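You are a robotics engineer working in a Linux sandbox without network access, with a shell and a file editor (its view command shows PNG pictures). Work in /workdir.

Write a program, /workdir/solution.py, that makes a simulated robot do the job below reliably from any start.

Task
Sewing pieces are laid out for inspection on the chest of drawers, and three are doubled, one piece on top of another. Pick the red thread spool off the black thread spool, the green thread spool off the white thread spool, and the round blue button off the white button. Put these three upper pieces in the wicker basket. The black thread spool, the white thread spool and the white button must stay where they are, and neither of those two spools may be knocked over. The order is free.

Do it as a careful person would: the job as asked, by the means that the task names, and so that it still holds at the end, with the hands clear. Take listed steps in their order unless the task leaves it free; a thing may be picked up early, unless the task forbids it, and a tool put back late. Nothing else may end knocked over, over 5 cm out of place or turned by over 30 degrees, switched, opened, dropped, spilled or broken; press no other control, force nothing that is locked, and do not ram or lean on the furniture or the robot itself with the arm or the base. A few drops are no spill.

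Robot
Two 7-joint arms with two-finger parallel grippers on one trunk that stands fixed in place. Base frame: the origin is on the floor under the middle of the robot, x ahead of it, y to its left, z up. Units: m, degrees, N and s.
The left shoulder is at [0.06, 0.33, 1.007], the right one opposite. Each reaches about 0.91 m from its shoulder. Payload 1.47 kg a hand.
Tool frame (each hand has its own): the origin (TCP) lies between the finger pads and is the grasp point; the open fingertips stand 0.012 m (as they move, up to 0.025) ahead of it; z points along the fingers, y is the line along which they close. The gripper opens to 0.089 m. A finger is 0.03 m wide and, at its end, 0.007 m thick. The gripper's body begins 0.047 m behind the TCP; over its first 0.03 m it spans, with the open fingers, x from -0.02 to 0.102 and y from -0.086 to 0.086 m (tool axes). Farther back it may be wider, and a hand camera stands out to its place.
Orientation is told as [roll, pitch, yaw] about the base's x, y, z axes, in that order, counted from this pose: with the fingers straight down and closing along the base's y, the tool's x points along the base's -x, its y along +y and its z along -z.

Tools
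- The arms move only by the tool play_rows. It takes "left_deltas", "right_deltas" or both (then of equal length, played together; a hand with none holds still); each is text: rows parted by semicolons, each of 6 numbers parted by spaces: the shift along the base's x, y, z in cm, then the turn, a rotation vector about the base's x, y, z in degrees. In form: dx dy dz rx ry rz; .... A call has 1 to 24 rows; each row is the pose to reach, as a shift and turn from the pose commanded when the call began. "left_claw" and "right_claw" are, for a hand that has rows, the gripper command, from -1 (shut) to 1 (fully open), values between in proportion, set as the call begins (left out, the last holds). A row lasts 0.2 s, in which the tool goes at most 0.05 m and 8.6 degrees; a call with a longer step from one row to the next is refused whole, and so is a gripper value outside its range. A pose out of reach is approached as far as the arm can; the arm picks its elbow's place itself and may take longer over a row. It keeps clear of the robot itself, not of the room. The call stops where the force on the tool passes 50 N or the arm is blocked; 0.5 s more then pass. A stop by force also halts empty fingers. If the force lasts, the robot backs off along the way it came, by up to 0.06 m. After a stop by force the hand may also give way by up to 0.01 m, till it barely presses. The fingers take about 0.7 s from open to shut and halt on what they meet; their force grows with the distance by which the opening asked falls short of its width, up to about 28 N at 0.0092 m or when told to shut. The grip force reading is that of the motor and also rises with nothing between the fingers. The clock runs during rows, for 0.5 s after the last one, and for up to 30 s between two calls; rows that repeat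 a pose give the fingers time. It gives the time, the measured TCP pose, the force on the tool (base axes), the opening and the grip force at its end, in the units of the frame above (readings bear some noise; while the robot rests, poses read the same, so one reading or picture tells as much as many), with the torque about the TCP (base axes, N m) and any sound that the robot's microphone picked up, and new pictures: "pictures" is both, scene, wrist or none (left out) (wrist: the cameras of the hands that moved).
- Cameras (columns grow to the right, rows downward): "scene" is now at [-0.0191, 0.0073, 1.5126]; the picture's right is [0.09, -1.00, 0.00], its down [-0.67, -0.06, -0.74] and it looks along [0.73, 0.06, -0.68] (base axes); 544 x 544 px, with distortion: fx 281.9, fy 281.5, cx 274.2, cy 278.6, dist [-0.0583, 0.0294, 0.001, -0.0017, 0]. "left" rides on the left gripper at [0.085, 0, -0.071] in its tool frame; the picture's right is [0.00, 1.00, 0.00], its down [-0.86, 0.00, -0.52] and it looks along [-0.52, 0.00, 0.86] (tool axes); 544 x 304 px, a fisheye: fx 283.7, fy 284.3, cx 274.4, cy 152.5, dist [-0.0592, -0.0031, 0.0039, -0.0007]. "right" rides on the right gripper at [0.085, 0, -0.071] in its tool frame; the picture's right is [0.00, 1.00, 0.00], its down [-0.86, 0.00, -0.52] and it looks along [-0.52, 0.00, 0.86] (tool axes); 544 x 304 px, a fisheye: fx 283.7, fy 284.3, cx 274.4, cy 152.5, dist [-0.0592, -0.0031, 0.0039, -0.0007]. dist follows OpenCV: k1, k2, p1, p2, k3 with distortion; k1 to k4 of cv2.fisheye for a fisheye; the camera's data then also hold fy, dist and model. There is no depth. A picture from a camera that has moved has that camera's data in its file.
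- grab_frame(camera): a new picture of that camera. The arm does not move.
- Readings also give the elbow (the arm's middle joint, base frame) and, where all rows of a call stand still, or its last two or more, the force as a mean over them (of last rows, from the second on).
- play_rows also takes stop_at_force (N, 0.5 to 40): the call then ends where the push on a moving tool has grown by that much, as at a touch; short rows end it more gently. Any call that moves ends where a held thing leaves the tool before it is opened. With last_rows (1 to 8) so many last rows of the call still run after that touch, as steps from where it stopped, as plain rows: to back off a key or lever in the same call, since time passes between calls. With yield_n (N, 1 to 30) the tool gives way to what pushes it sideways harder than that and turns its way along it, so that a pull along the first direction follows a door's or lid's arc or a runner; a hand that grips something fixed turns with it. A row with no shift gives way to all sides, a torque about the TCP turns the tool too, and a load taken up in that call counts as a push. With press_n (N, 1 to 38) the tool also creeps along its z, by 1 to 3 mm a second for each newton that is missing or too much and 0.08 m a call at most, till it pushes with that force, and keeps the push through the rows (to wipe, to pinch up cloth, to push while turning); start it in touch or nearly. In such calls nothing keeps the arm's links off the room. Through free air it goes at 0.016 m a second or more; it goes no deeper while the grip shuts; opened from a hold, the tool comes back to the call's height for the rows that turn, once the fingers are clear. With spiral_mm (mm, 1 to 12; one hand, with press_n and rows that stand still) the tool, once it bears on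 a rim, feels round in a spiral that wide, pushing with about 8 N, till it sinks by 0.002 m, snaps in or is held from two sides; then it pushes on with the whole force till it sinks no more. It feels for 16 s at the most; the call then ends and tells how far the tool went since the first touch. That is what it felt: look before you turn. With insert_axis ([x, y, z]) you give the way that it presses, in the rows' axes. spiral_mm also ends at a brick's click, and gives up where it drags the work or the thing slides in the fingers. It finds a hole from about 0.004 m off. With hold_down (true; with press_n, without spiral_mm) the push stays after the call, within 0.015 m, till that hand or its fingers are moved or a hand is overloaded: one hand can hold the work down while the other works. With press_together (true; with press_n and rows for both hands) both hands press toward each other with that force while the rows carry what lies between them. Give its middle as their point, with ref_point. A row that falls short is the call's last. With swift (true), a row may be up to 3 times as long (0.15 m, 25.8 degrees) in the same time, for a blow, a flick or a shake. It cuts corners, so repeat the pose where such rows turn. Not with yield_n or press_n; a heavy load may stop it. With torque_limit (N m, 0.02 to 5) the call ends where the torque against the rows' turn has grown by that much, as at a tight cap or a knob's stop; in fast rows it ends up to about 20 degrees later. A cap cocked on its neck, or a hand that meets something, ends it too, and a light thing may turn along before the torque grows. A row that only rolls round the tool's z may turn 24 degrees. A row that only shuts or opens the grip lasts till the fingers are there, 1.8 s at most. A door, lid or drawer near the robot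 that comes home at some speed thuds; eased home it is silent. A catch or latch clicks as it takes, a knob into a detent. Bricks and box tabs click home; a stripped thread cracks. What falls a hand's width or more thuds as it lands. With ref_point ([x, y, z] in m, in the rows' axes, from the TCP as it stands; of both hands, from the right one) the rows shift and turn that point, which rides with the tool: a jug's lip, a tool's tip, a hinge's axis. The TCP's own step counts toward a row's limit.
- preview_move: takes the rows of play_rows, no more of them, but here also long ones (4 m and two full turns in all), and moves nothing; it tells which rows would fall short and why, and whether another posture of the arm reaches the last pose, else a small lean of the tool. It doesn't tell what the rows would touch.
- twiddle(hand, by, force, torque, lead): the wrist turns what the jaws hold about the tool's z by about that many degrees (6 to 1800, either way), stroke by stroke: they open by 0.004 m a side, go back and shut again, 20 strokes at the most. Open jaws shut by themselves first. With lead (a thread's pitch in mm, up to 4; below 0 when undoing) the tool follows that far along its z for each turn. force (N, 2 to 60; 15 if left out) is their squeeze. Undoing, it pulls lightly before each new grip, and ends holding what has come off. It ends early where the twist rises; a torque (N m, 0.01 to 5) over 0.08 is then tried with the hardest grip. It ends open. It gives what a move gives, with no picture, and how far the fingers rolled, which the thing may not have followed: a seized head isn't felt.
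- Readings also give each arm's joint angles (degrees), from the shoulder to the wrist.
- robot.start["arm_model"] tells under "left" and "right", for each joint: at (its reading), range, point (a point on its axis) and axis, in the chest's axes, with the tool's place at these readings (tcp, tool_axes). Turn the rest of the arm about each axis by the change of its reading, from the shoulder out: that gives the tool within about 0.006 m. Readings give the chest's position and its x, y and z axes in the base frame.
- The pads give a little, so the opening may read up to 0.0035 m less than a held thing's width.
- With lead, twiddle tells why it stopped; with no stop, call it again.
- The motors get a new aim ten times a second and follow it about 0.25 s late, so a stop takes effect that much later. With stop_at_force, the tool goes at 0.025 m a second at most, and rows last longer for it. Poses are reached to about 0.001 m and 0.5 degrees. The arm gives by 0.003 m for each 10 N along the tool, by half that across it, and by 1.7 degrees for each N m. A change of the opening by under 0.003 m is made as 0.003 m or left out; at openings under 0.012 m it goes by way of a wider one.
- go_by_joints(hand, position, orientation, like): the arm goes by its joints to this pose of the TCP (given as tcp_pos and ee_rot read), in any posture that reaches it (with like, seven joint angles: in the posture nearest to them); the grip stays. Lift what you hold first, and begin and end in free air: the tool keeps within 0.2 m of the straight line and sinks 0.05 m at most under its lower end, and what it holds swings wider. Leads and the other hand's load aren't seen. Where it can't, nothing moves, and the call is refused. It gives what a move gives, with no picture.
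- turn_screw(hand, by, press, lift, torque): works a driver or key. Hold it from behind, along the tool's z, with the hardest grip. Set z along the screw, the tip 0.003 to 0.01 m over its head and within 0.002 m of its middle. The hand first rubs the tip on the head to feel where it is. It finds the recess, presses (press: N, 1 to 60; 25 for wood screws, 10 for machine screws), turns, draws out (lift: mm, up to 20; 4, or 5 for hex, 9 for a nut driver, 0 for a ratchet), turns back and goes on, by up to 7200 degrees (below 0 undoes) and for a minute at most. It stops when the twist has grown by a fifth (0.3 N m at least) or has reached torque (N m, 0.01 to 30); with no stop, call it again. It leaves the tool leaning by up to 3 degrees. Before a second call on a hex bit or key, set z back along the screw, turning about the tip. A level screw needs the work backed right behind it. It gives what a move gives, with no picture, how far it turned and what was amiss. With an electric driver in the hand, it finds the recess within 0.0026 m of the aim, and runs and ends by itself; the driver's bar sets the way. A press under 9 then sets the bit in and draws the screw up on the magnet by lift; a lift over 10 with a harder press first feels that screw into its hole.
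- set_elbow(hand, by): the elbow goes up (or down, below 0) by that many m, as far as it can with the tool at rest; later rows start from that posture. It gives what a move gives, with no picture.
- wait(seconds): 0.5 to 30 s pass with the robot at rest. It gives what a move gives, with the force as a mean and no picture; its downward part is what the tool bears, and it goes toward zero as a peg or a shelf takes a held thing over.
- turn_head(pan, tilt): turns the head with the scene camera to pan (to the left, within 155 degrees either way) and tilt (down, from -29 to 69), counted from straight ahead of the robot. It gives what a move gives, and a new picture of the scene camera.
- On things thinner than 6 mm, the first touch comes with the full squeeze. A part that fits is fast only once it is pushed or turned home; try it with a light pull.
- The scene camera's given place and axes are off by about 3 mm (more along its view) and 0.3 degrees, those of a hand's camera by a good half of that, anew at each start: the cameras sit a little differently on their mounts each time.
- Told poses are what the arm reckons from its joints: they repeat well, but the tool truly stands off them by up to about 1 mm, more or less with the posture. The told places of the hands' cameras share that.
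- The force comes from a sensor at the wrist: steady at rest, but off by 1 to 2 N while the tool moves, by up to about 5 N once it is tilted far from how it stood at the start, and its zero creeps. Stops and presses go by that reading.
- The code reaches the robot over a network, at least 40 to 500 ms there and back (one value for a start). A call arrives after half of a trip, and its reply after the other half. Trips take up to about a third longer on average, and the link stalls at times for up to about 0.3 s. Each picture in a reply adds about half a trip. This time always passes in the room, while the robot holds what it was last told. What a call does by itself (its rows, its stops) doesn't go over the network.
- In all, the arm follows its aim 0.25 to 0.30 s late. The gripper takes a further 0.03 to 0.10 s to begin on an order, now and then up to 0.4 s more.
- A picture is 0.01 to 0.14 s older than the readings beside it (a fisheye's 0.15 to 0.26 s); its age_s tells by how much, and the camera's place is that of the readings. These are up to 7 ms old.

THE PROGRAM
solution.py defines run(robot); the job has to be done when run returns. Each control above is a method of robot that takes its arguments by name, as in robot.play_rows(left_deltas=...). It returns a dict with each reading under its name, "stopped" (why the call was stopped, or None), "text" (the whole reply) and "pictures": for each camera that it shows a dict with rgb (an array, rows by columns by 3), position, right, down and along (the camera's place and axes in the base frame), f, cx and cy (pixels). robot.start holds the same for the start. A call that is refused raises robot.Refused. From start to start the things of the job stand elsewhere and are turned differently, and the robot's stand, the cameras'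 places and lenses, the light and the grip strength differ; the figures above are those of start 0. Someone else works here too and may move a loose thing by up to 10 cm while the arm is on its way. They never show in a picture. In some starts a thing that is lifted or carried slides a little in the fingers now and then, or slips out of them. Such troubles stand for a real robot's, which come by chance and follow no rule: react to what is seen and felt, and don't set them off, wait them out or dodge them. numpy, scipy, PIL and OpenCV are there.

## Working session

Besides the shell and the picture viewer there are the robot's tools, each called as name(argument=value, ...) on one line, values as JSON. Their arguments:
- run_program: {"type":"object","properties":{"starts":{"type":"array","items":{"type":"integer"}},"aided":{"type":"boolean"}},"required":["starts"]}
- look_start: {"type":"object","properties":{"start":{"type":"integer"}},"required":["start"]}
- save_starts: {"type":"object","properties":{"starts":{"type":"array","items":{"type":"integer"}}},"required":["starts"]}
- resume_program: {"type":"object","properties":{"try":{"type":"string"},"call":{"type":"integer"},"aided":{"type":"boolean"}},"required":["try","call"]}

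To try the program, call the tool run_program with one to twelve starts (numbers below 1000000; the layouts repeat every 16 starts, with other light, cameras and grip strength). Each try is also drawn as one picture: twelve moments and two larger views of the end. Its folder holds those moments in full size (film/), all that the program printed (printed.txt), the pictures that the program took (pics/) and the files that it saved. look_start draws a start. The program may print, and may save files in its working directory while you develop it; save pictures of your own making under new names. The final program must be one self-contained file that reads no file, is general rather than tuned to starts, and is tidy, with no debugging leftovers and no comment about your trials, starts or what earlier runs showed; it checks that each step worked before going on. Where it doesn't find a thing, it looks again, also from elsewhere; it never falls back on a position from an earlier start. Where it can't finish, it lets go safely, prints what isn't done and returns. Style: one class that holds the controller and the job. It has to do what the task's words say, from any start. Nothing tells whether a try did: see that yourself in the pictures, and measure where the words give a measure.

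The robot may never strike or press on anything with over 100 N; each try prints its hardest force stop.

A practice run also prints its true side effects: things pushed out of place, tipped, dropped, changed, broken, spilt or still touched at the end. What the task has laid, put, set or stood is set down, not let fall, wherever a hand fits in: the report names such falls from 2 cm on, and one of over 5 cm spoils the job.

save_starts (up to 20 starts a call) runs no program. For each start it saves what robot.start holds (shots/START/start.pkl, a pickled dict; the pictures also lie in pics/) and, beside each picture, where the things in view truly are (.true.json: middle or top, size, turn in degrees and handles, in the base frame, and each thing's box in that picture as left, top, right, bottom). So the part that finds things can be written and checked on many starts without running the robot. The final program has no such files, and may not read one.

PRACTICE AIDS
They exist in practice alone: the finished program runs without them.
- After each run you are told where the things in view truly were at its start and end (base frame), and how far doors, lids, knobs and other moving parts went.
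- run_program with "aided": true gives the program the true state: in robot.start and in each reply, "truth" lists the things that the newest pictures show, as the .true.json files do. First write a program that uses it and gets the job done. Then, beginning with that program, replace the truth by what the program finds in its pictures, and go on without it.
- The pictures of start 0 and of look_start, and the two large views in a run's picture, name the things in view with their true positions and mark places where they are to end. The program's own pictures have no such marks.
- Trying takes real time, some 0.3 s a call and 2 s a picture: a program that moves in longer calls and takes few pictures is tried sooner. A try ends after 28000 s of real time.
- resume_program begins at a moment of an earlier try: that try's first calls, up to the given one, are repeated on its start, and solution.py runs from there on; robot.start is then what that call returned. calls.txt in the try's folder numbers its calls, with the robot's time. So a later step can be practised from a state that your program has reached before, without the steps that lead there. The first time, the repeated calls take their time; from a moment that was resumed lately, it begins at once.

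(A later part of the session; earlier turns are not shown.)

run_program(starts=[124,125,126,127,128,129,130,131,132,133,134,135], aided=false)

```text
start 124: the program ran to its end; ended at 213 s after 77 calls; force stops 0; side effects: none; picture: runs/034_start124/film.png
truly, at the start (base frame, m): button middle [0.513, -0.15, 0.955], turned 180.0 degrees; peg basket middle [0.653, 0.15, 0.99], turned 6.0 degrees; thread spool middle [0.633, -0.13, 1.014], turned 180.0 degrees; thread spool middle [0.633, -0.23, 1.014], turned 180.0 degrees; thread spool middle [0.633, -0.13, 0.971], turned -180.0 degrees; thread spool middle [0.633, -0.23, 0.971], turned -180.0 degrees; clothes peg middle [0.601, 0.185, 0.963], turned -174.0 degrees; clothes peg middle [0.606, 0.168, 0.963], turned -176.0 degrees; sprung jaw of the clothes peg middle [0.595, 0.191, 0.963], turned to -0.0 degrees (shut 0.0, open 16.0); sprung jaw of the clothes peg middle [0.599, 0.175, 0.963], turned to -0.0 degrees (shut 0.0, open 16.0); sprung jaw of the clothes peg middle [0.606, 0.106, 0.963], turned to -0.0 degrees (shut 0.0, open 16.0); clothes peg middle [0.613, 0.1, 0.963], turned -172.0 degrees; sprung jaw of the clothes peg middle [0.606, 0.089, 0.963], turned to -0.0 degrees (shut 0.0, open 16.0); clothes peg middle [0.612, 0.152, 0.963], turned -174.0 degrees; sprung jaw of the clothes peg middle [0.606, 0.158, 0.963], turned to -0.0 degrees (shut 0.0, open 16.0); clothes peg middle [0.612, 0.083, 0.963], turned -174.0 degrees
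truly, at the end (base frame, m): button middle [0.629, 0.146, 0.97], turned 165.0 degrees; peg basket middle [0.653, 0.15, 0.99], turned 6.0 degrees; thread spool middle [0.595, 0.141, 0.982], turned -171.0 degrees; thread spool middle [0.671, 0.158, 0.989], turned 179.0 degrees; thread spool middle [0.633, -0.13, 0.971], turned 180.0 degrees; thread spool middle [0.633, -0.23, 0.971], turned 180.0 degrees; button middle [0.513, -0.15, 0.952], turned -180.0 degrees; lint roller middle [0.577, -0.429, 0.976], turned -80.0 degrees; roll of the lint roller middle [0.586, -0.482, 0.976], turned to -0.0 degrees (shut 0.0, open 360.0); broken half button middle [0.535, -0.243, 0.952], turned -150.0 degrees; sprung jaw of the clothes peg middle [0.601, 0.209, 0.963], turned to -0.0 degrees (shut 0.0, open 16.0); clothes peg middle [0.608, 0.203, 0.963], turned -172.0 degrees; sprung jaw of the clothes peg middle [0.595, 0.191, 0.963], turned to -0.0 degrees (shut 0.0, open 16.0); button middle [0.638, -0.352, 0.952], turned -130.0 degrees; button middle [0.633, -0.322, 0.952], turned -80.0 degrees; clothes peg middle [0.601, 0.185, 0.963], turned -174.0 degrees
truly, parts that move: sprung jaw of the clothes peg turns from 0 (shut) to 16 (open) degrees: -0 at the start, -0 to -0 on the way, -0 at the end; sprung jaw of the clothes peg turns from 0 (shut) to 16 (open) degrees: -0 at the start, -0 to -0 on the way, -0 at the end; sprung jaw of the clothes peg turns from 0 (shut) to 16 (open) degrees: -0 at the start, -0 to -0 on the way, -0 at the end; sprung jaw of the clothes peg turns from 0 (shut) to 16 (open) degrees: -0 at the start, -0 to -0 on the way, -0 at the end; sprung jaw of the clothes peg turns from 0 (shut) to 16 (open) degrees: -0 at the start, -0 to -0 on the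 way, -0 at the end; roll of the lint roller turns from 0 (shut) to 360 (open) degrees: -0 at the start, -0 to -0 on the way, -0 at the end; sprung jaw of the clothes peg turns from 0 (shut) to 16 (open) degrees: -0 at the start, -0 to -0 on the way, -0 at the end; top chest drawer slides from 0 (shut) to 343 (open) mm: 0 at the start, 0 to 0 on the way, 0 at the end
Setback: stopped in row 4 (left hand): the held thing left the tool; the commanded pose is now the measured one
Setback: the right hand did not get to where it was sent
Done: all three upper pieces are in the basket.

start 125: the program ran to its end; ended at 119 s after 45 calls; force stops 0; side effects: none; picture: runs/034_start125/film.png
truly, at the start (base frame, m): button middle [0.57, 0.004, 0.955], turned 180.0 degrees; peg basket middle [0.65, 0.194, 0.99], turned 180.0 degrees; thread spool middle [0.69, 0.024, 1.014], turned 180.0 degrees; thread spool middle [0.69, -0.076, 1.014], turned 180.0 degrees; thread spool middle [0.69, 0.024, 0.971], turned 180.0 degrees; thread spool middle [0.69, -0.076, 0.971], turned 180.0 degrees; clothes peg middle [0.602, 0.233, 0.963], turned -179.0 degrees; sprung jaw of the clothes peg middle [0.596, 0.24, 0.963], turned to -0.0 degrees (shut 0.0, open 16.0); clothes peg middle [0.606, 0.25, 0.963], turned 179.0 degrees; sprung jaw of the clothes peg middle [0.601, 0.257, 0.963], turned to -0.0 degrees (shut 0.0, open 16.0); sprung jaw of the clothes peg middle [0.598, 0.138, 0.963], turned to -0.0 degrees (shut 0.0, open 16.0); clothes peg middle [0.604, 0.131, 0.963], turned -179.0 degrees; sprung jaw of the clothes peg middle [0.611, 0.216, 0.963], turned to -0.0 degrees (shut 0.0, open 16.0); clothes peg middle [0.606, 0.206, 0.963],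 turned 2.0 degrees; clothes peg middle [0.605, 0.223, 0.963], turned -1.0 degrees; sprung jaw of the clothes peg middle [0.612, 0.199, 0.963], turned to -0.0 degrees (shut 0.0, open 16.0)
truly, at the end (base frame, m): button middle [0.628, 0.195, 0.97], turned 148.0 degrees; peg basket middle [0.65, 0.194, 0.99], turned 180.0 degrees; thread spool middle [0.689, 0.194, 0.989], turned -166.0 degrees; thread spool middle [0.582, 0.195, 0.989], turned -147.0 degrees; thread spool middle [0.69, 0.024, 0.971], turned 180.0 degrees; thread spool middle [0.69, -0.076, 0.971], turned -180.0 degrees; button middle [0.57, 0.004, 0.952], turned 180.0 degrees; lint roller middle [0.577, -0.379, 0.976], turned -80.0 degrees; roll of the lint roller middle [0.586, -0.432, 0.976], turned to -0.0 degrees (shut 0.0, open 360.0); clothes peg middle [0.606, 0.25, 0.963], turned 179.0 degrees; sprung jaw of the clothes peg middle [0.596, 0.24, 0.963], turned to -0.0 degrees (shut 0.0, open 16.0); clothes peg middle [0.602, 0.233, 0.963], turned -179.0 degrees; clothes peg middle [0.605, 0.223, 0.963], turned -1.0 degrees; sprung jaw of the clothes peg middle [0.611, 0.216, 0.963], turned to -0.0 degrees (shut 0.0, open 16.0); clothes peg middle [0.605, 0.206, 0.963], turned 2.0 degrees; sprung jaw of the clothes peg middle [0.611, 0.199, 0.963], turned to -0.0 degrees (shut 0.0, open 16.0)
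truly, parts that move: sprung jaw of the clothes peg turns from 0 (shut) to 16 (open) degrees: -0 at the start, -0 to -0 on the way, -0 at the end; sprung jaw of the clothes peg turns from 0 (shut) to 16 (open) degrees: -0 at the start, -0 to -0 on the way, -0 at the end; sprung jaw of the clothes peg turns from 0 (shut) to 16 (open) degrees: -0 at the start, -0 to -0 on the way, -0 at the end; sprung jaw of the clothes peg turns from 0 (shut) to 16 (open) degrees: -0 at the start, -0 to -0 on the way, -0 at the end; sprung jaw of the clothes peg turns from 0 (shut) to 16 (open) degrees: -0 at the start, -0 to -0 on the way, -0 at the end; roll of the lint roller turns from 0 (shut) to 360 (open) degrees: -0 at the start, -0 to -0 on the way, -0 at the end; sprung jaw of the clothes peg turns from 0 (shut) to 16 (open) degrees: -0 at the start, -0 to -0 on the way, -0 at the end; sprung jaw of the clothes peg turns from 0 (shut) to 16 (open) degrees: -0 at the start, -0 to -0 on the way, -0 at the end
Done: all three upper pieces are in the basket.

start 126: the program ran to its end; ended at 125 s after 50 calls; force stops 0; side effects: none; picture: runs/034_start126/film.png
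truly, at the start (base frame, m): button middle [0.515, -0.15, 0.955], turned 180.0 degrees; peg basket middle [0.756, 0.119, 0.99], turned 175.0 degrees; thread spool middle [0.635, -0.13, 1.014], turned 180.0 degrees; thread spool middle [0.635, -0.23, 1.014], turned 180.0 degrees; thread spool middle [0.635, -0.13, 0.971], turned 180.0 degrees; thread spool middle [0.635, -0.23, 0.971], turned 180.0 degrees; broken half button middle [0.537, -0.243, 0.952], turned -150.0 degrees; lint roller middle [0.577, -0.429, 0.976], turned -80.0 degrees; sprung jaw of the clothes peg middle [0.717, 0.076, 0.963], turned to -0.0 degrees (shut 0.0, open 16.0); sprung jaw of the clothes peg middle [0.719, 0.144, 0.963], turned to -0.0 degrees (shut 0.0, open 16.0); button middle [0.635, -0.322, 0.952], turned -80.0 degrees
truly, at the end (base frame, m): button middle [0.781, 0.085, 0.97], turned -178.0 degrees; peg basket middle [0.756, 0.119, 0.99], turned 175.0 degrees; thread spool middle [0.684, 0.123, 0.989], turned -144.0 degrees; thread spool middle [0.722, 0.118, 0.989], turned -137.0 degrees; thread spool middle [0.635, -0.13, 0.971], turned 180.0 degrees; thread spool middle [0.635, -0.23, 0.971], turned 180.0 degrees; button middle [0.516, -0.15, 0.952], turned 178.0 degrees; lint roller middle [0.577, -0.429, 0.976], turned -80.0 degrees; roll of the lint roller middle [0.586, -0.482, 0.976], turned to -0.0 degrees (shut 0.0, open 360.0); broken half button middle [0.537, -0.243, 0.952], turned -150.0 degrees; button middle [0.64, -0.352, 0.952], turned -130.0 degrees; button middle [0.635, -0.322, 0.952], turned -80.0 degrees; lid middle [0.775, -0.18, 1.16], turned 180.0 degrees; measuring jug middle [0.765, -0.32, 1.022], turned -120.0 degrees; sprung jaw of the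 clothes peg middle [0.706, 0.17, 0.963], turned to -0.0 degrees (shut 0.0, open 16.0); clothes peg middle [0.712, 0.162, 0.963], turned 176.0 degrees
truly, parts that move: sprung jaw of the clothes peg turns from 0 (shut) to 16 (open) degrees: -0 at the start, -0 to -0 on the way, -0 at the end; sprung jaw of the clothes peg turns from 0 (shut) to 16 (open) degrees: -0 at the start, -0 to -0 on the way, -0 at the end; roll of the lint roller turns from 0 (shut) to 360 (open) degrees: -0 at the start, -0 to -0 on the way, -0 at the end; sprung jaw of the clothes peg turns from 0 (shut) to 16 (open) degrees: -0 at the start, -0 to -0 on the way, -0 at the end; sprung jaw of the clothes peg turns from 0 (shut) to 16 (open) degrees: -0 at the start, -0 to -0 on the way, -0 at the end; sprung jaw of the clothes peg turns from 0 (shut) to 16 (open) degrees: -0 at the start, -0 to -0 on the way, -0 at the end; top chest drawer slides from 0 (shut) to 343 (open) mm: 0 at the start, 0 to 0 on the way, 0 at the end; sprung jaw of the clothes peg turns from 0 (shut) to 16 (open) degrees: -0 at the start, -0 to -0 on the way, -0 at the end
Done: all three upper pieces are in the basket.

start 127: the program ran to its end; ended at 126 s after 46 calls; force stops 0; side effects: none; picture: runs/034_start127/film.png
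truly, at the start (base frame, m): button middle [0.541, -0.05, 0.955], turned 180.0 degrees; peg basket middle [0.705, 0.227, 0.99], turned 114.0 degrees; thread spool middle [0.661, -0.03, 1.014], turned 180.0 degrees; thread spool middle [0.661, -0.13, 1.014], turned 180.0 degrees; thread spool middle [0.661, -0.03, 0.971], turned 180.0 degrees; thread spool middle [0.661, -0.13, 0.971], turned -180.0 degrees; broken half button middle [0.563, -0.143, 0.952], turned -150.0 degrees; lint roller middle [0.577, -0.329, 0.976], turned -80.0 degrees; button middle [0.661, -0.222, 0.952], turned -80.0 degrees; roll of the lint roller middle [0.586, -0.382, 0.976], turned to -0.0 degrees (shut 0.0, open 360.0); button middle [0.666, -0.252, 0.952], turned -130.0 degrees; lid middle [0.801, -0.08, 1.16], turned 180.0 degrees
truly, at the end (base frame, m): button middle [0.707, 0.226, 0.97], turned -135.0 degrees; peg basket middle [0.705, 0.227, 0.99], turned 113.0 degrees; thread spool middle [0.719, 0.185, 0.989], turned -149.0 degrees; thread spool middle [0.687, 0.263, 0.989], turned -98.0 degrees; thread spool middle [0.661, -0.03, 0.971], turned 180.0 degrees; thread spool middle [0.661, -0.13, 0.971], turned 180.0 degrees; button middle [0.541, -0.05, 0.952], turned -180.0 degrees; roll of the lint roller middle [0.586, -0.382, 0.976], turned to -0.0 degrees (shut 0.0, open 360.0); lint roller middle [0.577, -0.329, 0.976], turned -80.0 degrees; sprung jaw of the clothes peg middle [0.649, 0.24, 0.963], turned to -0.0 degrees (shut 0.0, open 16.0); clothes peg middle [0.653, 0.248, 0.963], turned -66.0 degrees; sprung jaw of the clothes peg middle [0.663, 0.25, 0.963], turned to -0.0 degrees (shut 0.0, open 16.0); clothes peg middle [0.667, 0.258, 0.963], turned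 -64.0 degrees; sprung jaw of the clothes peg middle [0.679, 0.256, 0.963], turned to -0.0 degrees (shut 0.0, open 16.0); clothes peg middle [0.683, 0.264, 0.963], turned -68.0 degrees; sprung jaw of the clothes peg middle [0.695, 0.264, 0.963], turned to -0.0 degrees (shut 0.0, open 16.0)
truly, parts that move: roll of the lint roller turns from 0 (shut) to 360 (open) degrees: -0 at the start, -0 to -0 on the way, -0 at the end; sprung jaw of the clothes peg turns from 0 (shut) to 16 (open) degrees: -0 at the start, -0 to -0 on the way, -0 at the end; sprung jaw of the clothes peg turns from 0 (shut) to 16 (open) degrees: -0 at the start, -0 to -0 on the way, -0 at the end; sprung jaw of the clothes peg turns from 0 (shut) to 16 (open) degrees: -0 at the start, -0 to -0 on the way, -0 at the end; sprung jaw of the clothes peg turns from 0 (shut) to 16 (open) degrees: -0 at the start, -0 to -0 on the way, -0 at the end; sprung jaw of the clothes peg turns from 0 (shut) to 16 (open) degrees: -0 at the start, -0 to -0 on the way, -0 at the end; sprung jaw of the clothes peg turns from 0 (shut) to 16 (open) degrees: -0 at the start, -0 to -0 on the way, -0 at the end; sprung jaw of the clothes peg turns from 0 (shut) to 16 (open) degrees: -0 at the start, -0 to -0 on the way, -0 at the end
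Done: all three upper pieces are in the basket.

start 128: the program ran to its end; ended at 124 s after 47 calls; force stops 0; side effects: none; picture: runs/034_start128/film.png
truly, at the start (base frame, m): button middle [0.537, -0.15, 0.955], turned 180.0 degrees; peg basket middle [0.641, 0.134, 0.99], turned -94.0 degrees; thread spool middle [0.657, -0.13, 1.014], turned 180.0 degrees; thread spool middle [0.657, -0.23, 1.014], turned 180.0 degrees; thread spool middle [0.657, -0.13, 0.971], turned 180.0 degrees; thread spool middle [0.657, -0.23, 0.971], turned 180.0 degrees; broken half button middle [0.559, -0.243, 0.952], turned -150.0 degrees; clothes peg middle [0.626, 0.09, 0.963], turned 89.0 degrees; sprung jaw of the clothes peg middle [0.633, 0.096, 0.963], turned to -0.0 degrees (shut 0.0, open 16.0); clothes peg middle [0.644, 0.091, 0.963], turned 85.0 degrees; sprung jaw of the clothes peg middle [0.631, 0.169, 0.963], turned to -0.0 degrees (shut 0.0, open 16.0); sprung jaw of the clothes peg middle [0.651, 0.096, 0.963], turned to -0.0 degrees (shut 0.0, open 16.0); clothes peg middle [0.638, 0.174, 0.963], turned -94.0 degrees; clothes peg middle [0.661, 0.088, 0.963], turned 89.0 degrees; sprung jaw of the clothes peg middle [0.668, 0.094, 0.963], turned to -0.0 degrees (shut 0.0, open 16.0); clothes peg middle [0.649, 0.174, 0.963], turned 87.0 degrees
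truly, at the end (base frame, m): button middle [0.639, 0.134, 0.97], turned -150.0 degrees; peg basket middle [0.641, 0.134, 0.99], turned -94.0 degrees; thread spool middle [0.633, 0.091, 0.989], turned -166.0 degrees; thread spool middle [0.639, 0.176, 0.989], turned -121.0 degrees; thread spool middle [0.657, -0.13, 0.971], turned 180.0 degrees; thread spool middle [0.657, -0.23, 0.971], turned -180.0 degrees; button middle [0.537, -0.15, 0.952], turned 180.0 degrees; lint roller middle [0.577, -0.429, 0.976], turned -80.0 degrees; roll of the lint roller middle [0.586, -0.482, 0.976], turned to -0.0 degrees (shut 0.0, open 360.0); broken half button middle [0.559, -0.243, 0.952], turned -150.0 degrees; sprung jaw of the clothes peg middle [0.588, 0.19, 0.963], turned to -0.0 degrees (shut 0.0, open 16.0); clothes peg middle [0.598, 0.182, 0.963], turned 89.0 degrees; sprung jaw of the clothes peg middle [0.605, 0.187, 0.963], turned to -0.0 degrees (shut 0.0, open 16.0); button middle [0.657, -0.322, 0.952], turned -80.0 degrees; button middle [0.662, -0.352, 0.952], turned -130.0 degrees; sprung jaw of the clothes peg middle [0.614, 0.171, 0.963], turned to -0.0 degrees (shut 0.0, open 16.0)
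truly, parts that move: sprung jaw of the clothes peg turns from 0 (shut) to 16 (open) degrees: -0 at the start, -0 to -0 on the way, -0 at the end; sprung jaw of the clothes peg turns from 0 (shut) to 16 (open) degrees: -0 at the start, -0 to -0 on the way, -0 at the end; sprung jaw of the clothes peg turns from 0 (shut) to 16 (open) degrees: -0 at the start, -0 to -0 on the way, -0 at the end; sprung jaw of the clothes peg turns from 0 (shut) to 16 (open) degrees: -0 at the start, -0 to -0 on the way, -0 at the end; roll of the lint roller turns from 0 (shut) to 360 (open) degrees: -0 at the start, -0 to -0 on the way, -0 at the end; sprung jaw of the clothes peg turns from 0 (shut) to 16 (open) degrees: -0 at the start, -0 to -0 on the way, -0 at the end; sprung jaw of the clothes peg turns from 0 (shut) to 16 (open) degrees: -0 at the start, -0 to -0 on the way, -0 at the end; sprung jaw of the clothes peg turns from 0 (shut) to 16 (open) degrees: -0 at the start, -0 to -0 on the way, -0 at the end
Done: all three upper pieces are in the basket.

start 129: the program ran to its end; ended at 139 s after 49 calls; force stops 0; side effects: none; picture: runs/034_start129/film.png
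truly, at the start (base frame, m): button middle [0.57, -0.052, 0.955], turned 180.0 degrees; peg basket middle [0.761, 0.138, 0.99], turned 80.0 degrees; thread spool middle [0.69, -0.032, 1.014], turned 180.0 degrees; thread spool middle [0.69, -0.132, 1.014], turned 180.0 degrees; thread spool middle [0.69, -0.032, 0.971], turned 180.0 degrees; thread spool middle [0.69, -0.132, 0.971], turned 180.0 degrees; broken half button middle [0.592, -0.145, 0.952], turned -150.0 degrees
truly, at the end (base frame, m): button middle [0.797, 0.161, 0.97], turned -157.0 degrees; peg basket middle [0.761, 0.138, 0.99], turned 80.0 degrees; thread spool middle [0.761, 0.14, 0.989], turned -88.0 degrees; thread spool middle [0.786, 0.093, 0.989], turned -177.0 degrees; thread spool middle [0.69, -0.032, 0.971], turned -180.0 degrees; thread spool middle [0.69, -0.132, 0.971], turned 180.0 degrees; button middle [0.57, -0.052, 0.952], turned 180.0 degrees; lint roller middle [0.577, -0.429, 0.976], turned -80.0 degrees; roll of the lint roller middle [0.586, -0.482, 0.976], turned to -0.0 degrees (shut 0.0, open 360.0); broken half button middle [0.592, -0.145, 0.952], turned -150.0 degrees; button middle [0.695, -0.254, 0.952], turned -130.0 degrees; button middle [0.69, -0.224, 0.952], turned -80.0 degrees; clothes peg middle [0.729, 0.184, 0.963], turned -99.0 degrees; thread spool middle [0.79, -0.475, 1.431], turned -60.0 degrees; sprung jaw of the clothes peg middle [0.739, 0.18, 0.963], turned to -0.0 degrees (shut 0.0, open 16.0); clothes peg middle [0.746, 0.185, 0.963], turned -97.0 degrees
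truly, parts that move: roll of the lint roller turns from 0 (shut) to 360 (open) degrees: -0 at the start, -0 to -0 on the way, -0 at the end; sprung jaw of the clothes peg turns from 0 (shut) to 16 (open) degrees: -0 at the start, -0 to -0 on the way, -0 at the end; sprung jaw of the clothes peg turns from 0 (shut) to 16 (open) degrees: -0 at the start, -0 to -0 on the way, -0 at the end; sprung jaw of the clothes peg turns from 0 (shut) to 16 (open) degrees: -0 at the start, -0 to -0 on the way, -0 at the end; sprung jaw of the clothes peg turns from 0 (shut) to 16 (open) degrees: -0 at the start, -0 to -0 on the way, -0 at the end; sprung jaw of the clothes peg turns from 0 (shut) to 16 (open) degrees: -0 at the start, -0 to -0 on the way, -0 at the end; sprung jaw of the clothes peg turns from 0 (shut) to 16 (open) degrees: -0 at the start, -0 to -0 on the way, -0 at the end; sprung jaw of the clothes peg turns from 0 (shut) to 16 (open) degrees: -0 at the start, -0 to -0 on the way, -0 at the end
Done: all three upper pieces are in the basket.

start 130: the program ran to its end; ended at 132 s after 46 calls; force stops 0; side effects: none; picture: runs/034_start130/film.png
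truly, at the start (base frame, m): button middle [0.57, -0.013, 0.955], turned 180.0 degrees; peg basket middle [0.657, 0.157, 0.99], turned 169.0 degrees; thread spool middle [0.69, 0.007, 1.014], turned 180.0 degrees; thread spool middle [0.69, -0.093, 1.014], turned 180.0 degrees; thread spool middle [0.69, 0.007, 0.971], turned 180.0 degrees; thread spool middle [0.69, -0.093, 0.971], turned 180.0 degrees; broken half button middle [0.592, -0.106, 0.952], turned -150.0 degrees; lint roller middle [0.577, -0.379, 0.976], turned -80.0 degrees; roll of the lint roller middle [0.586, -0.432, 0.976], turned to -0.0 degrees (shut 0.0, open 360.0); button middle [0.69, -0.185, 0.952], turned -80.0 degrees; button middle [0.695, -0.215, 0.952], turned -130.0 degrees
truly, at the end (base frame, m): button middle [0.634, 0.162, 0.97], turned 145.0 degrees; peg basket middle [0.657, 0.157, 0.99], turned 169.0 degrees; thread spool middle [0.691, 0.145, 0.989], turned -88.0 degrees; thread spool middle [0.61, 0.132, 0.989], turned -128.0 degrees; thread spool middle [0.69, 0.007, 0.971], turned 180.0 degrees; thread spool middle [0.69, -0.093, 0.971], turned 180.0 degrees; button middle [0.57, -0.013, 0.952], turned 180.0 degrees; lint roller middle [0.577, -0.379, 0.976], turned -80.0 degrees; roll of the lint roller middle [0.586, -0.432, 0.976], turned to -0.0 degrees (shut 0.0, open 360.0); sprung jaw of the clothes peg middle [0.62, 0.228, 0.963], turned to -0.0 degrees (shut 0.0, open 16.0); clothes peg middle [0.625, 0.22, 0.963], turned 168.0 degrees; sprung jaw of the clothes peg middle [0.612, 0.212, 0.963], turned to -0.0 degrees (shut 0.0, open 16.0); clothes peg middle [0.617, 0.204, 0.963], turned 170.0 degrees; clothes peg middle [0.619, 0.194, 0.963], turned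 -12.0 degrees; sprung jaw of the clothes peg middle [0.623, 0.186, 0.963], turned to -0.0 degrees (shut 0.0, open 16.0); clothes peg middle [0.616, 0.177, 0.963], turned -8.0 degrees
truly, parts that move: roll of the lint roller turns from 0 (shut) to 360 (open) degrees: -0 at the start, -0 to -0 on the way, -0 at the end; sprung jaw of the clothes peg turns from 0 (shut) to 16 (open) degrees: -0 at the start, -0 to -0 on the way, -0 at the end; sprung jaw of the clothes peg turns from 0 (shut) to 16 (open) degrees: -0 at the start, -0 to -0 on the way, -0 at the end; sprung jaw of the clothes peg turns from 0 (shut) to 16 (open) degrees: -0 at the start, -0 to -0 on the way, -0 at the end; sprung jaw of the clothes peg turns from 0 (shut) to 16 (open) degrees: -0 at the start, -0 to -0 on the way, -0 at the end; sprung jaw of the clothes peg turns from 0 (shut) to 16 (open) degrees: -0 at the start, -0 to -0 on the way, -0 at the end; sprung jaw of the clothes peg turns from 0 (shut) to 16 (open) degrees: -0 at the start, -0 to -0 on the way, -0 at the end; sprung jaw of the clothes peg turns from 0 (shut) to 16 (open) degrees: -0 at the start, -0 to -0 on the way, -0 at the end
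Done: all three upper pieces are in the basket.

start 131: the program ran to its end; ended at 139 s after 45 calls; force stops 0; side effects: none; picture: runs/034_start131/film.png
truly, at the start (base frame, m): button middle [0.532, -0.15, 0.955], turned 180.0 degrees; peg basket middle [0.708, 0.105, 0.99], turned 148.0 degrees; thread spool middle [0.652, -0.13, 1.014], turned 180.0 degrees; thread spool middle [0.652, -0.23, 1.014], turned 180.0 degrees; thread spool middle [0.652, -0.13, 0.971], turned 180.0 degrees; thread spool middle [0.652, -0.23, 0.971], turned 180.0 degrees; broken half button middle [0.554, -0.243, 0.952], turned -150.0 degrees; clothes peg middle [0.653, 0.093, 0.963], turned -32.0 degrees; sprung jaw of the clothes peg middle [0.66, 0.1, 0.963], turned to -0.0 degrees (shut 0.0, open 16.0); clothes peg middle [0.659, 0.109, 0.963], turned -30.0 degrees; sprung jaw of the clothes peg middle [0.67, 0.114, 0.963], turned to -0.0 degrees (shut 0.0, open 16.0); clothes peg middle [0.669, 0.123, 0.963], turned -33.0 degrees; sprung jaw of the clothes peg middle [0.678, 0.129, 0.963], turned to -0.0 degrees (shut 0.0, open 16.0); clothes peg middle [0.677, 0.138, 0.963], turned -30.0 degrees; sprung jaw of the clothes peg middle [0.687, 0.144, 0.963], turned to -0.0 degrees (shut 0.0, open 16.0); clothes peg middle [0.688, 0.164, 0.963], turned 149.0 degrees
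truly, at the end (base frame, m): button middle [0.691, 0.119, 0.97], turned -102.0 degrees; peg basket middle [0.708, 0.105, 0.99], turned 148.0 degrees; thread spool middle [0.645, 0.145, 0.989], turned -176.0 degrees; thread spool middle [0.739, 0.094, 0.989], turned -174.0 degrees; thread spool middle [0.652, -0.13, 0.971], turned 180.0 degrees; thread spool middle [0.652, -0.23, 0.971], turned -180.0 degrees; button middle [0.532, -0.15, 0.952], turned -180.0 degrees; lint roller middle [0.577, -0.429, 0.976], turned -80.0 degrees; roll of the lint roller middle [0.586, -0.482, 0.976], turned to -0.0 degrees (shut 0.0, open 360.0); broken half button middle [0.554, -0.243, 0.952], turned -150.0 degrees; button middle [0.657, -0.352, 0.952], turned -130.0 degrees; button middle [0.652, -0.322, 0.952], turned -80.0 degrees; sprung jaw of the clothes peg middle [0.687, 0.173, 0.963], turned to -0.0 degrees (shut 0.0, open 16.0); clothes peg middle [0.688, 0.164, 0.963], turned 149.0 degrees; clothes peg middle [0.701, 0.176, 0.963], turned 146.0 degrees; sprung jaw of the clothes peg middle [0.7, 0.185, 0.963], turned to -0.0 degrees (shut 0.0, open 16.0)
truly, parts that move: sprung jaw of the clothes peg turns from 0 (shut) to 16 (open) degrees: -0 at the start, -0 to -0 on the way, -0 at the end; sprung jaw of the clothes peg turns from 0 (shut) to 16 (open) degrees: -0 at the start, -0 to -0 on the way, -0 at the end; sprung jaw of the clothes peg turns from 0 (shut) to 16 (open) degrees: -0 at the start, -0 to -0 on the way, -0 at the end; sprung jaw of the clothes peg turns from 0 (shut) to 16 (open) degrees: -0 at the start, -0 to -0 on the way, -0 at the end; roll of the lint roller turns from 0 (shut) to 360 (open) degrees: -0 at the start, -0 to -0 on the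 way, -0 at the end; sprung jaw of the clothes peg turns from 0 (shut) to 16 (open) degrees: -0 at the start, -0 to -0 on the way, -0 at the end; sprung jaw of the clothes peg turns from 0 (shut) to 16 (open) degrees: -0 at the start, -0 to -0 on the way, -0 at the end; sprung jaw of the clothes peg turns from 0 (shut) to 16 (open) degrees: -0 at the start, -0 to -0 on the way, -0 at the end
Done: all three upper pieces are in the basket.

start 132: the program ran to its end; ended at 112 s after 45 calls; force stops 0; side effects: none; picture: runs/034_start132/film.png
truly, at the start (base frame, m): button middle [0.611, -0.1, 0.955], turned 180.0 degrees; peg basket middle [0.583, 0.148, 0.99], turned -94.0 degrees; thread spool middle [0.731, -0.08, 1.014], turned 180.0 degrees; thread spool middle [0.731, -0.18, 1.014], turned 180.0 degrees; thread spool middle [0.731, -0.08, 0.971], turned 180.0 degrees; thread spool middle [0.731, -0.18, 0.971], turned 180.0 degrees; lint roller middle [0.577, -0.379, 0.976], turned -80.0 degrees; sprung jaw of the clothes peg middle [0.559, 0.11, 0.963], turned to -0.0 degrees (shut 0.0, open 16.0); clothes peg middle [0.568, 0.104, 0.963], turned 89.0 degrees; broken half button middle [0.633, -0.193, 0.952], turned -150.0 degrees; sprung jaw of the clothes peg middle [0.575, 0.11, 0.963], turned to -0.0 degrees (shut 0.0, open 16.0); clothes peg middle [0.563, 0.19, 0.963], turned -91.0 degrees; clothes peg middle [0.585, 0.105, 0.963], turned 85.0 degrees; sprung jaw of the clothes peg middle [0.573, 0.183, 0.963], turned to -0.0 degrees (shut 0.0, open 16.0); sprung jaw of the clothes peg middle [0.593, 0.11, 0.963], turned to -0.0 degrees (shut 0.0, open 16.0); roll of the lint roller middle [0.586, -0.432, 0.976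], turned to -0.0 degrees (shut 0.0, open 360.0)
truly, at the end (base frame, m): button middle [0.584, 0.151, 0.97], turned -173.0 degrees; peg basket middle [0.583, 0.148, 0.99], turned -94.0 degrees; thread spool middle [0.578, 0.107, 0.989], turned -172.0 degrees; thread spool middle [0.585, 0.196, 0.989], turned -174.0 degrees; thread spool middle [0.731, -0.08, 0.971], turned 180.0 degrees; thread spool middle [0.731, -0.18, 0.971], turned 180.0 degrees; button middle [0.612, -0.1, 0.952], turned 180.0 degrees; lint roller middle [0.577, -0.379, 0.976], turned -80.0 degrees; roll of the lint roller middle [0.586, -0.432, 0.976], turned to -0.0 degrees (shut 0.0, open 360.0); clothes peg middle [0.523, 0.199, 0.963], turned 87.0 degrees; sprung jaw of the clothes peg middle [0.53, 0.204, 0.963], turned to -0.0 degrees (shut 0.0, open 16.0); clothes peg middle [0.54, 0.196, 0.963], turned 88.0 degrees; sprung jaw of the clothes peg middle [0.547, 0.202, 0.963], turned to -0.0 degrees (shut 0.0, open 16.0); sprung jaw of the clothes peg middle [0.556, 0.185, 0.963], turned to -0.0 degrees (shut 0.0, open 16.0); clothes peg middle [0.563, 0.19, 0.963], turned -91.0 degrees; sprung jaw of the clothes peg middle [0.573, 0.183, 0.963], turned to -0.0 degrees (shut 0.0, open 16.0)
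truly, parts that move: sprung jaw of the clothes peg turns from 0 (shut) to 16 (open) degrees: -0 at the start, -0 to -0 on the way, -0 at the end; sprung jaw of the clothes peg turns from 0 (shut) to 16 (open) degrees: -0 at the start, -0 to -0 on the way, -0 at the end; sprung jaw of the clothes peg turns from 0 (shut) to 16 (open) degrees: -0 at the start, -0 to -0 on the way, -0 at the end; sprung jaw of the clothes peg turns from 0 (shut) to 16 (open) degrees: -0 at the start, -0 to -0 on the way, -0 at the end; roll of the lint roller turns from 0 (shut) to 360 (open) degrees: -0 at the start, -0 to -0 on the way, -0 at the end; sprung jaw of the clothes peg turns from 0 (shut) to 16 (open) degrees: -0 at the start, -0 to -0 on the way, -0 at the end; sprung jaw of the clothes peg turns from 0 (shut) to 16 (open) degrees: -0 at the start, -0 to -0 on the way, -0 at the end; sprung jaw of the clothes peg turns from 0 (shut) to 16 (open) degrees: -0 at the start, -0 to -0 on the way, -0 at the end
Done: all three upper pieces are in the basket.

start 133: the program ran to its end; ended at 117 s after 47 calls; force stops 0; side effects: none; picture: runs/034_start133/film.png
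truly, at the start (base frame, m): button middle [0.57, -0.043, 0.955], turned 180.0 degrees; peg basket middle [0.689, 0.171, 0.99], turned 150.0 degrees; thread spool middle [0.69, -0.023, 1.014], turned 180.0 degrees; thread spool middle [0.69, -0.123, 1.014], turned 180.0 degrees; thread spool middle [0.69, -0.023, 0.971], turned 180.0 degrees; thread spool middle [0.69, -0.123, 0.971], turned 180.0 degrees; broken half button middle [0.592, -0.136, 0.952], turned -150.0 degrees; lint roller middle [0.577, -0.379, 0.976], turned -80.0 degrees; button middle [0.69, -0.215, 0.952], turned -80.0 degrees; button middle [0.695, -0.245, 0.952], turned -130.0 degrees; roll of the lint roller middle [0.586, -0.432, 0.976], turned to -0.0 degrees (shut 0.0, open 360.0)
truly, at the end (base frame, m): button middle [0.669, 0.183, 0.97], turned -119.0 degrees; peg basket middle [0.689, 0.171, 0.99], turned 150.0 degrees; thread spool middle [0.709, 0.156, 0.989], turned -115.0 degrees; thread spool middle [0.629, 0.207, 0.989], turned -173.0 degrees; thread spool middle [0.69, -0.023, 0.971], turned 180.0 degrees; thread spool middle [0.69, -0.123, 0.971], turned -180.0 degrees; button middle [0.57, -0.043, 0.952], turned 180.0 degrees; lint roller middle [0.577, -0.379, 0.976], turned -80.0 degrees; roll of the lint roller middle [0.586, -0.432, 0.976], turned to -0.0 degrees (shut 0.0, open 360.0); clothes peg middle [0.667, 0.229, 0.963], turned 151.0 degrees; sprung jaw of the clothes peg middle [0.665, 0.238, 0.963], turned to -0.0 degrees (shut 0.0, open 16.0); clothes peg middle [0.679, 0.242, 0.963], turned 149.0 degrees; sprung jaw of the clothes peg middle [0.678, 0.25, 0.963], turned to -0.0 degrees (shut 0.0, open 16.0); sprung jaw of the clothes peg middle [0.666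, 0.209, 0.963], turned to -0.0 degrees (shut 0.0, open 16.0); clothes peg middle [0.664, 0.218, 0.963], turned -31.0 degrees; clothes peg middle [0.656, 0.203, 0.963], turned -27.0 degrees
truly, parts that move: roll of the lint roller turns from 0 (shut) to 360 (open) degrees: -0 at the start, -0 to -0 on the way, -0 at the end; sprung jaw of the clothes peg turns from 0 (shut) to 16 (open) degrees: -0 at the start, -0 to -0 on the way, -0 at the end; sprung jaw of the clothes peg turns from 0 (shut) to 16 (open) degrees: -0 at the start, -0 to -0 on the way, -0 at the end; sprung jaw of the clothes peg turns from 0 (shut) to 16 (open) degrees: -0 at the start, -0 to -0 on the way, -0 at the end; sprung jaw of the clothes peg turns from 0 (shut) to 16 (open) degrees: -0 at the start, -0 to -0 on the way, -0 at the end; sprung jaw of the clothes peg turns from 0 (shut) to 16 (open) degrees: -0 at the start, -0 to -0 on the way, -0 at the end; sprung jaw of the clothes peg turns from 0 (shut) to 16 (open) degrees: -0 at the start, -0 to -0 on the way, -0 at the end; sprung jaw of the clothes peg turns from 0 (shut) to 16 (open) degrees: -0 at the start, -0 to -0 on the way, -0 at the end
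Done: all three upper pieces are in the basket.

start 134: the program ran to its end; ended at 115 s after 45 calls; force stops 0; side effects: none; picture: runs/034_start134/film.png
truly, at the start (base frame, m): button middle [0.563, -0.1, 0.955], turned 180.0 degrees; peg basket middle [0.686, 0.202, 0.99], turned 159.0 degrees; thread spool middle [0.683, -0.08, 1.014], turned 180.0 degrees; thread spool middle [0.683, -0.18, 1.014], turned 180.0 degrees; thread spool middle [0.683, -0.08, 0.971], turned 180.0 degrees; thread spool middle [0.683, -0.18, 0.971], turned 180.0 degrees; clothes peg middle [0.634, 0.179, 0.963], turned -21.0 degrees; sprung jaw of the clothes peg middle [0.64, 0.188, 0.963], turned to -0.0 degrees (shut 0.0, open 16.0); clothes peg middle [0.637, 0.196, 0.963], turned -19.0 degrees; sprung jaw of the clothes peg middle [0.647, 0.204, 0.963], turned to -0.0 degrees (shut 0.0, open 16.0); clothes peg middle [0.645, 0.212, 0.963], turned -22.0 degrees; sprung jaw of the clothes peg middle [0.652, 0.22, 0.963], turned to -0.0 degrees (shut 0.0, open 16.0); clothes peg middle [0.649, 0.229, 0.963], turned -19.0 degrees; sprung jaw of the clothes peg middle [0.658, 0.236, 0.963], turned to -0.0 degrees (shut 0.0, open 16.0); clothes peg middle [0.655, 0.256, 0.963], turned 160.0 degrees; clothes peg middle [0.655, 0.245, 0.963], turned -22.0 degrees
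truly, at the end (base frame, m): button middle [0.664, 0.208, 0.97], turned -120.0 degrees; peg basket middle [0.686, 0.202, 0.99], turned 159.0 degrees; thread spool middle [0.721, 0.188, 0.989], turned -157.0 degrees; thread spool middle [0.622, 0.225, 0.989], turned -150.0 degrees; thread spool middle [0.683, -0.08, 0.971], turned 180.0 degrees; thread spool middle [0.683, -0.18, 0.971], turned 180.0 degrees; button middle [0.564, -0.098, 0.952], turned 180.0 degrees; lint roller middle [0.627, -0.379, 0.976], turned -80.0 degrees; roll of the lint roller middle [0.636, -0.432, 0.976], turned to -0.0 degrees (shut 0.0, open 360.0); clothes peg middle [0.655, 0.256, 0.963], turned 160.0 degrees; sprung jaw of the clothes peg middle [0.652, 0.264, 0.963], turned to -0.0 degrees (shut 0.0, open 16.0); clothes peg middle [0.665, 0.27, 0.963], turned 158.0 degrees; sprung jaw of the clothes peg middle [0.663, 0.279, 0.963], turned to -0.0 degrees (shut 0.0, open 16.0); clothes peg middle [0.655, 0.245, 0.963], turned -22.0 degrees; sprung jaw of the clothes peg middle [0.658, 0.236, 0.963], turned to -0.0 degrees (shut 0.0, open 16.0); clothes peg middle [0.649, 0.229, 0.963], turned -19.0 degrees
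truly, parts that move: sprung jaw of the clothes peg turns from 0 (shut) to 16 (open) degrees: -0 at the start, -0 to -0 on the way, -0 at the end; sprung jaw of the clothes peg turns from 0 (shut) to 16 (open) degrees: -0 at the start, -0 to -0 on the way, -0 at the end; sprung jaw of the clothes peg turns from 0 (shut) to 16 (open) degrees: -0 at the start, -0 to -0 on the way, -0 at the end; sprung jaw of the clothes peg turns from 0 (shut) to 16 (open) degrees: -0 at the start, -0 to -0 on the way, -0 at the end; roll of the lint roller turns from 0 (shut) to 360 (open) degrees: -0 at the start, -0 to -0 on the way, -0 at the end; sprung jaw of the clothes peg turns from 0 (shut) to 16 (open) degrees: -0 at the start, -0 to -0 on the way, -0 at the end; sprung jaw of the clothes peg turns from 0 (shut) to 16 (open) degrees: -0 at the start, -0 to -0 on the way, -0 at the end; sprung jaw of the clothes peg turns from 0 (shut) to 16 (open) degrees: -0 at the start, -0 to -0 on the way, -0 at the end
Done: all three upper pieces are in the basket.

start 135: the program ran to its end; ended at 115 s after 47 calls; force stops 0; side effects: none; picture: runs/034_start135/film.png
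truly, at the start (base frame, m): button middle [0.57, 0.03, 0.955], turned 180.0 degrees; peg basket middle [0.65, 0.22, 0.99], turned -180.0 degrees; thread spool middle [0.69, 0.05, 1.014], turned 180.0 degrees; thread spool middle [0.69, -0.05, 1.014], turned 180.0 degrees; thread spool middle [0.69, 0.05, 0.971], turned 180.0 degrees; thread spool middle [0.69, -0.05, 0.971], turned -180.0 degrees; sprung jaw of the clothes peg middle [0.598, 0.164, 0.963], turned to -0.0 degrees (shut 0.0, open 16.0); broken half button middle [0.592, -0.063, 0.952], turned -150.0 degrees; clothes peg middle [0.604, 0.157, 0.963], turned -179.0 degrees; clothes peg middle [0.602, 0.259, 0.963], turned -179.0 degrees; sprung jaw of the clothes peg middle [0.612, 0.191, 0.963], turned to -0.0 degrees (shut 0.0, open 16.0); clothes peg middle [0.606, 0.197, 0.963], turned 2.0 degrees; sprung jaw of the clothes peg middle [0.596, 0.266, 0.963], turned to -0.0 degrees (shut 0.0, open 16.0); sprung jaw of the clothes peg middle [0.616, 0.174, 0.963], turned to -0.0 degrees (shut 0.0, open 16.0); clothes peg middle [0.61, 0.181, 0.963], turned 0.0 degrees; sprung jaw of the clothes peg middle [0.613, 0.208, 0.963], turned to -0.0 degrees (shut 0.0, open 16.0)
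truly, at the end (base frame, m): button middle [0.624, 0.223, 0.97], turned 145.0 degrees; peg basket middle [0.65, 0.22, 0.99], turned -180.0 degrees; thread spool middle [0.687, 0.224, 0.989], turned 176.0 degrees; thread spool middle [0.71, 0.196, 0.989], turned 166.0 degrees; thread spool middle [0.69, 0.05, 0.971], turned -180.0 degrees; thread spool middle [0.69, -0.05, 0.971], turned 180.0 degrees; button middle [0.569, 0.029, 0.952], turned 180.0 degrees; lint roller middle [0.577, -0.379, 0.976], turned -80.0 degrees; roll of the lint roller middle [0.586, -0.432, 0.976], turned to -0.0 degrees (shut 0.0, open 360.0); sprung jaw of the clothes peg middle [0.6, 0.284, 0.963], turned to -0.0 degrees (shut 0.0, open 16.0); sprung jaw of the clothes peg middle [0.596, 0.266, 0.963], turned to -0.0 degrees (shut 0.0, open 16.0); clothes peg middle [0.606, 0.277, 0.963], turned 179.0 degrees; clothes peg middle [0.602, 0.259, 0.963], turned -179.0 degrees; clothes peg middle [0.606, 0.249, 0.963], turned -1.0 degrees; sprung jaw of the clothes peg middle [0.611, 0.242, 0.963], turned to -0.0 degrees (shut 0.0, open 16.0); clothes peg middle [0.606, 0.232, 0.963], turned 2.0 degrees
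truly, parts that move: sprung jaw of the clothes peg turns from 0 (shut) to 16 (open) degrees: -0 at the start, -0 to -0 on the way, -0 at the end; sprung jaw of the clothes peg turns from 0 (shut) to 16 (open) degrees: -0 at the start, -0 to -0 on the way, -0 at the end; sprung jaw of the clothes peg turns from 0 (shut) to 16 (open) degrees: -0 at the start, -0 to -0 on the way, -0 at the end; sprung jaw of the clothes peg turns from 0 (shut) to 16 (open) degrees: -0 at the start, -0 to -0 on the way, -0 at the end; sprung jaw of the clothes peg turns from 0 (shut) to 16 (open) degrees: -0 at the start, -0 to -0 on the way, -0 at the end; roll of the lint roller turns from 0 (shut) to 360 (open) degrees: -0 at the start, -0 to -0 on the way, -0 at the end; sprung jaw of the clothes peg turns from 0 (shut) to 16 (open) degrees: -0 at the start, -0 to -0 on the way, -0 at the end; sprung jaw of the clothes peg turns from 0 (shut) to 16 (open) degrees: -0 at the start, -0 to -0 on the way, -0 at the end
Done: all three upper pieces are in the basket.
```

View /workdir/runs/034_start124/film.png

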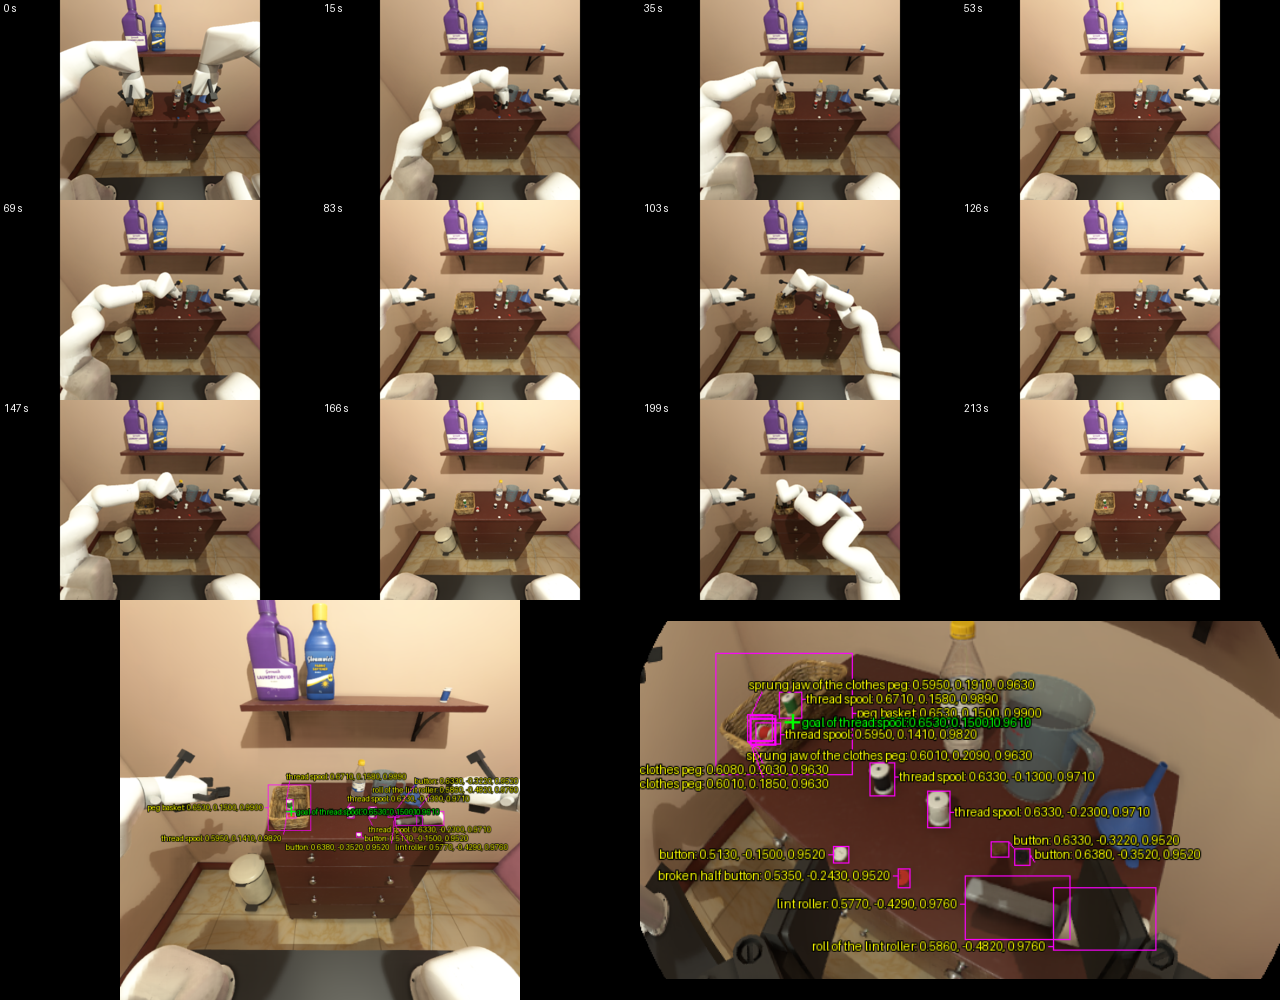

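```bash
cd /workdir/runs/034_start124 && ls . film pics | head -120; cut -c1-210 calls.txt
```

```text
.:
calls.txt
film
film.png
pics
printed.txt
solution.py

film:
00_0s.png
01_15s.png
02_35s.png
03_53s.png
04_69s.png
05_83s.png
06_103s.png
07_126s.png
08_147s.png
09_166s.png
10_199s.png
11_213s.png

pics:
000_left.json
000_left.png
000_right.json
000_right.png
000_scene.json
000_scene.png
002_scene.json
002_scene.png
004_left.json
004_left.png
004_right.json
004_right.png
004_scene.json
004_scene.png
005_left.json
005_left.png
005_right.json
005_right.png
007_left.json
007_left.png
014_left.json
014_left.png
015_left.json
015_left.png
015_right.json
015_right.png
021_left.json
021_left.png
025_left.json
025_left.png
025_right.json
025_right.png
025_scene.json
025_scene.png
026_left.json
026_left.png
026_right.json
026_right.png
028_left.json
028_left.png
033_left.json
033_left.png
035_left.json
035_left.png
035_right.json
035_right.png
038_left.json
038_left.png
038_right.json
038_right.png
038_scene.json
038_scene.png
039_left.json
039_left.png
039_right.json
039_right.png
042_left.json
042_left.png
042_right.json
042_right.png
043_right.json
043_right.png
049_right.json
049_right.png
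050_left.json
050_left.png
050_right.json
050_right.png
052_left.json
052_left.png
052_right.json
052_right.png
063_left.json
063_left.png
063_right.json
063_right.png
063_scene.json
063_scene.png
064_left.json
064_left.png
064_right.json
064_right.png
065_left.json
065_left.png
070_left.json
070_left.png
073_left.json
073_left.png
073_right.json
073_right.png
078_left.json
078_left.png
082_left.json
082_left.png
082_right.json
082_right.png
082_scene.json
1 3.3 s play_rows
2 4.5 s turn_head
3 8.4 s play_rows
4 9.8 s play_rows
5 15.5 s play_rows
6 21.2 s play_rows
7 24.4 s play_rows
8 25.5 s play_rows
9 27.3 s play_rows
10 28.9 s play_rows
11 30.9 s play_rows
12 35.0 s play_rows
13 39.8 s play_rows
14 42.5 s play_rows
15 44.3 s play_rows
16 46.4 s play_rows
17 49.5 s play_rows
18 51.2 s go_by_joints
19 52.6 s play_rows
20 58.1 s play_rows
21 62.5 s play_rows
22 63.8 s play_rows
23 65.8 s play_rows
24 67.5 s play_rows
25 69.3 s play_rows
26 71.7 s play_rows
27 75.1 s play_rows
28 76.5 s play_rows
29 79.9 s play_rows
30 82.5 s play_rows
31 86.2 s play_rows
32 91.2 s play_rows
33 94.5 s play_rows
34 96.5 s play_rows
35 98.2 s play_rows
36 100.4 s play_rows
37 103.1 s play_rows
38 105.8 s play_rows
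39 111.4 s play_rows
40 112.6 s play_rows
41 115.7 s play_rows
42 117.5 s play_rows
43 119.9 s play_rows
44 122.8 s play_rows
45 125.8 s go_by_joints
46 127.1 s play_rows
47 133.1 s play_rows
48 137.5 s play_rows
49 138.8 s play_rows
50 140.8 s play_rows
51 142.5 s play_rows
52 144.3 s play_rows
53 146.8 s play_rows
54 150.0 s play_rows
55 154.2 s play_rows
56 156.8 s play_rows
57 158.5 s play_rows
58 160.5 s play_rows
59 163.2 s play_rows
60 165.1 s go_by_joints
61 166.4 s play_rows
62 169.8 s play_rows
63 172.4 s play_rows
64 176.2 s play_rows
65 181.2 s play_rows
66 184.3 s play_rows
67 186.3 s play_rows
68 187.8 s play_rows
69 190.0 s play_rows
70 194.0 s play_rows
71 198.6 s play_rows
72 201.0 s play_rows
73 202.7 s play_rows
74 204.9 s play_rows
75 208.8 s play_rows
76 211.5 s go_by_joints
77 212.8 s play_rows
```

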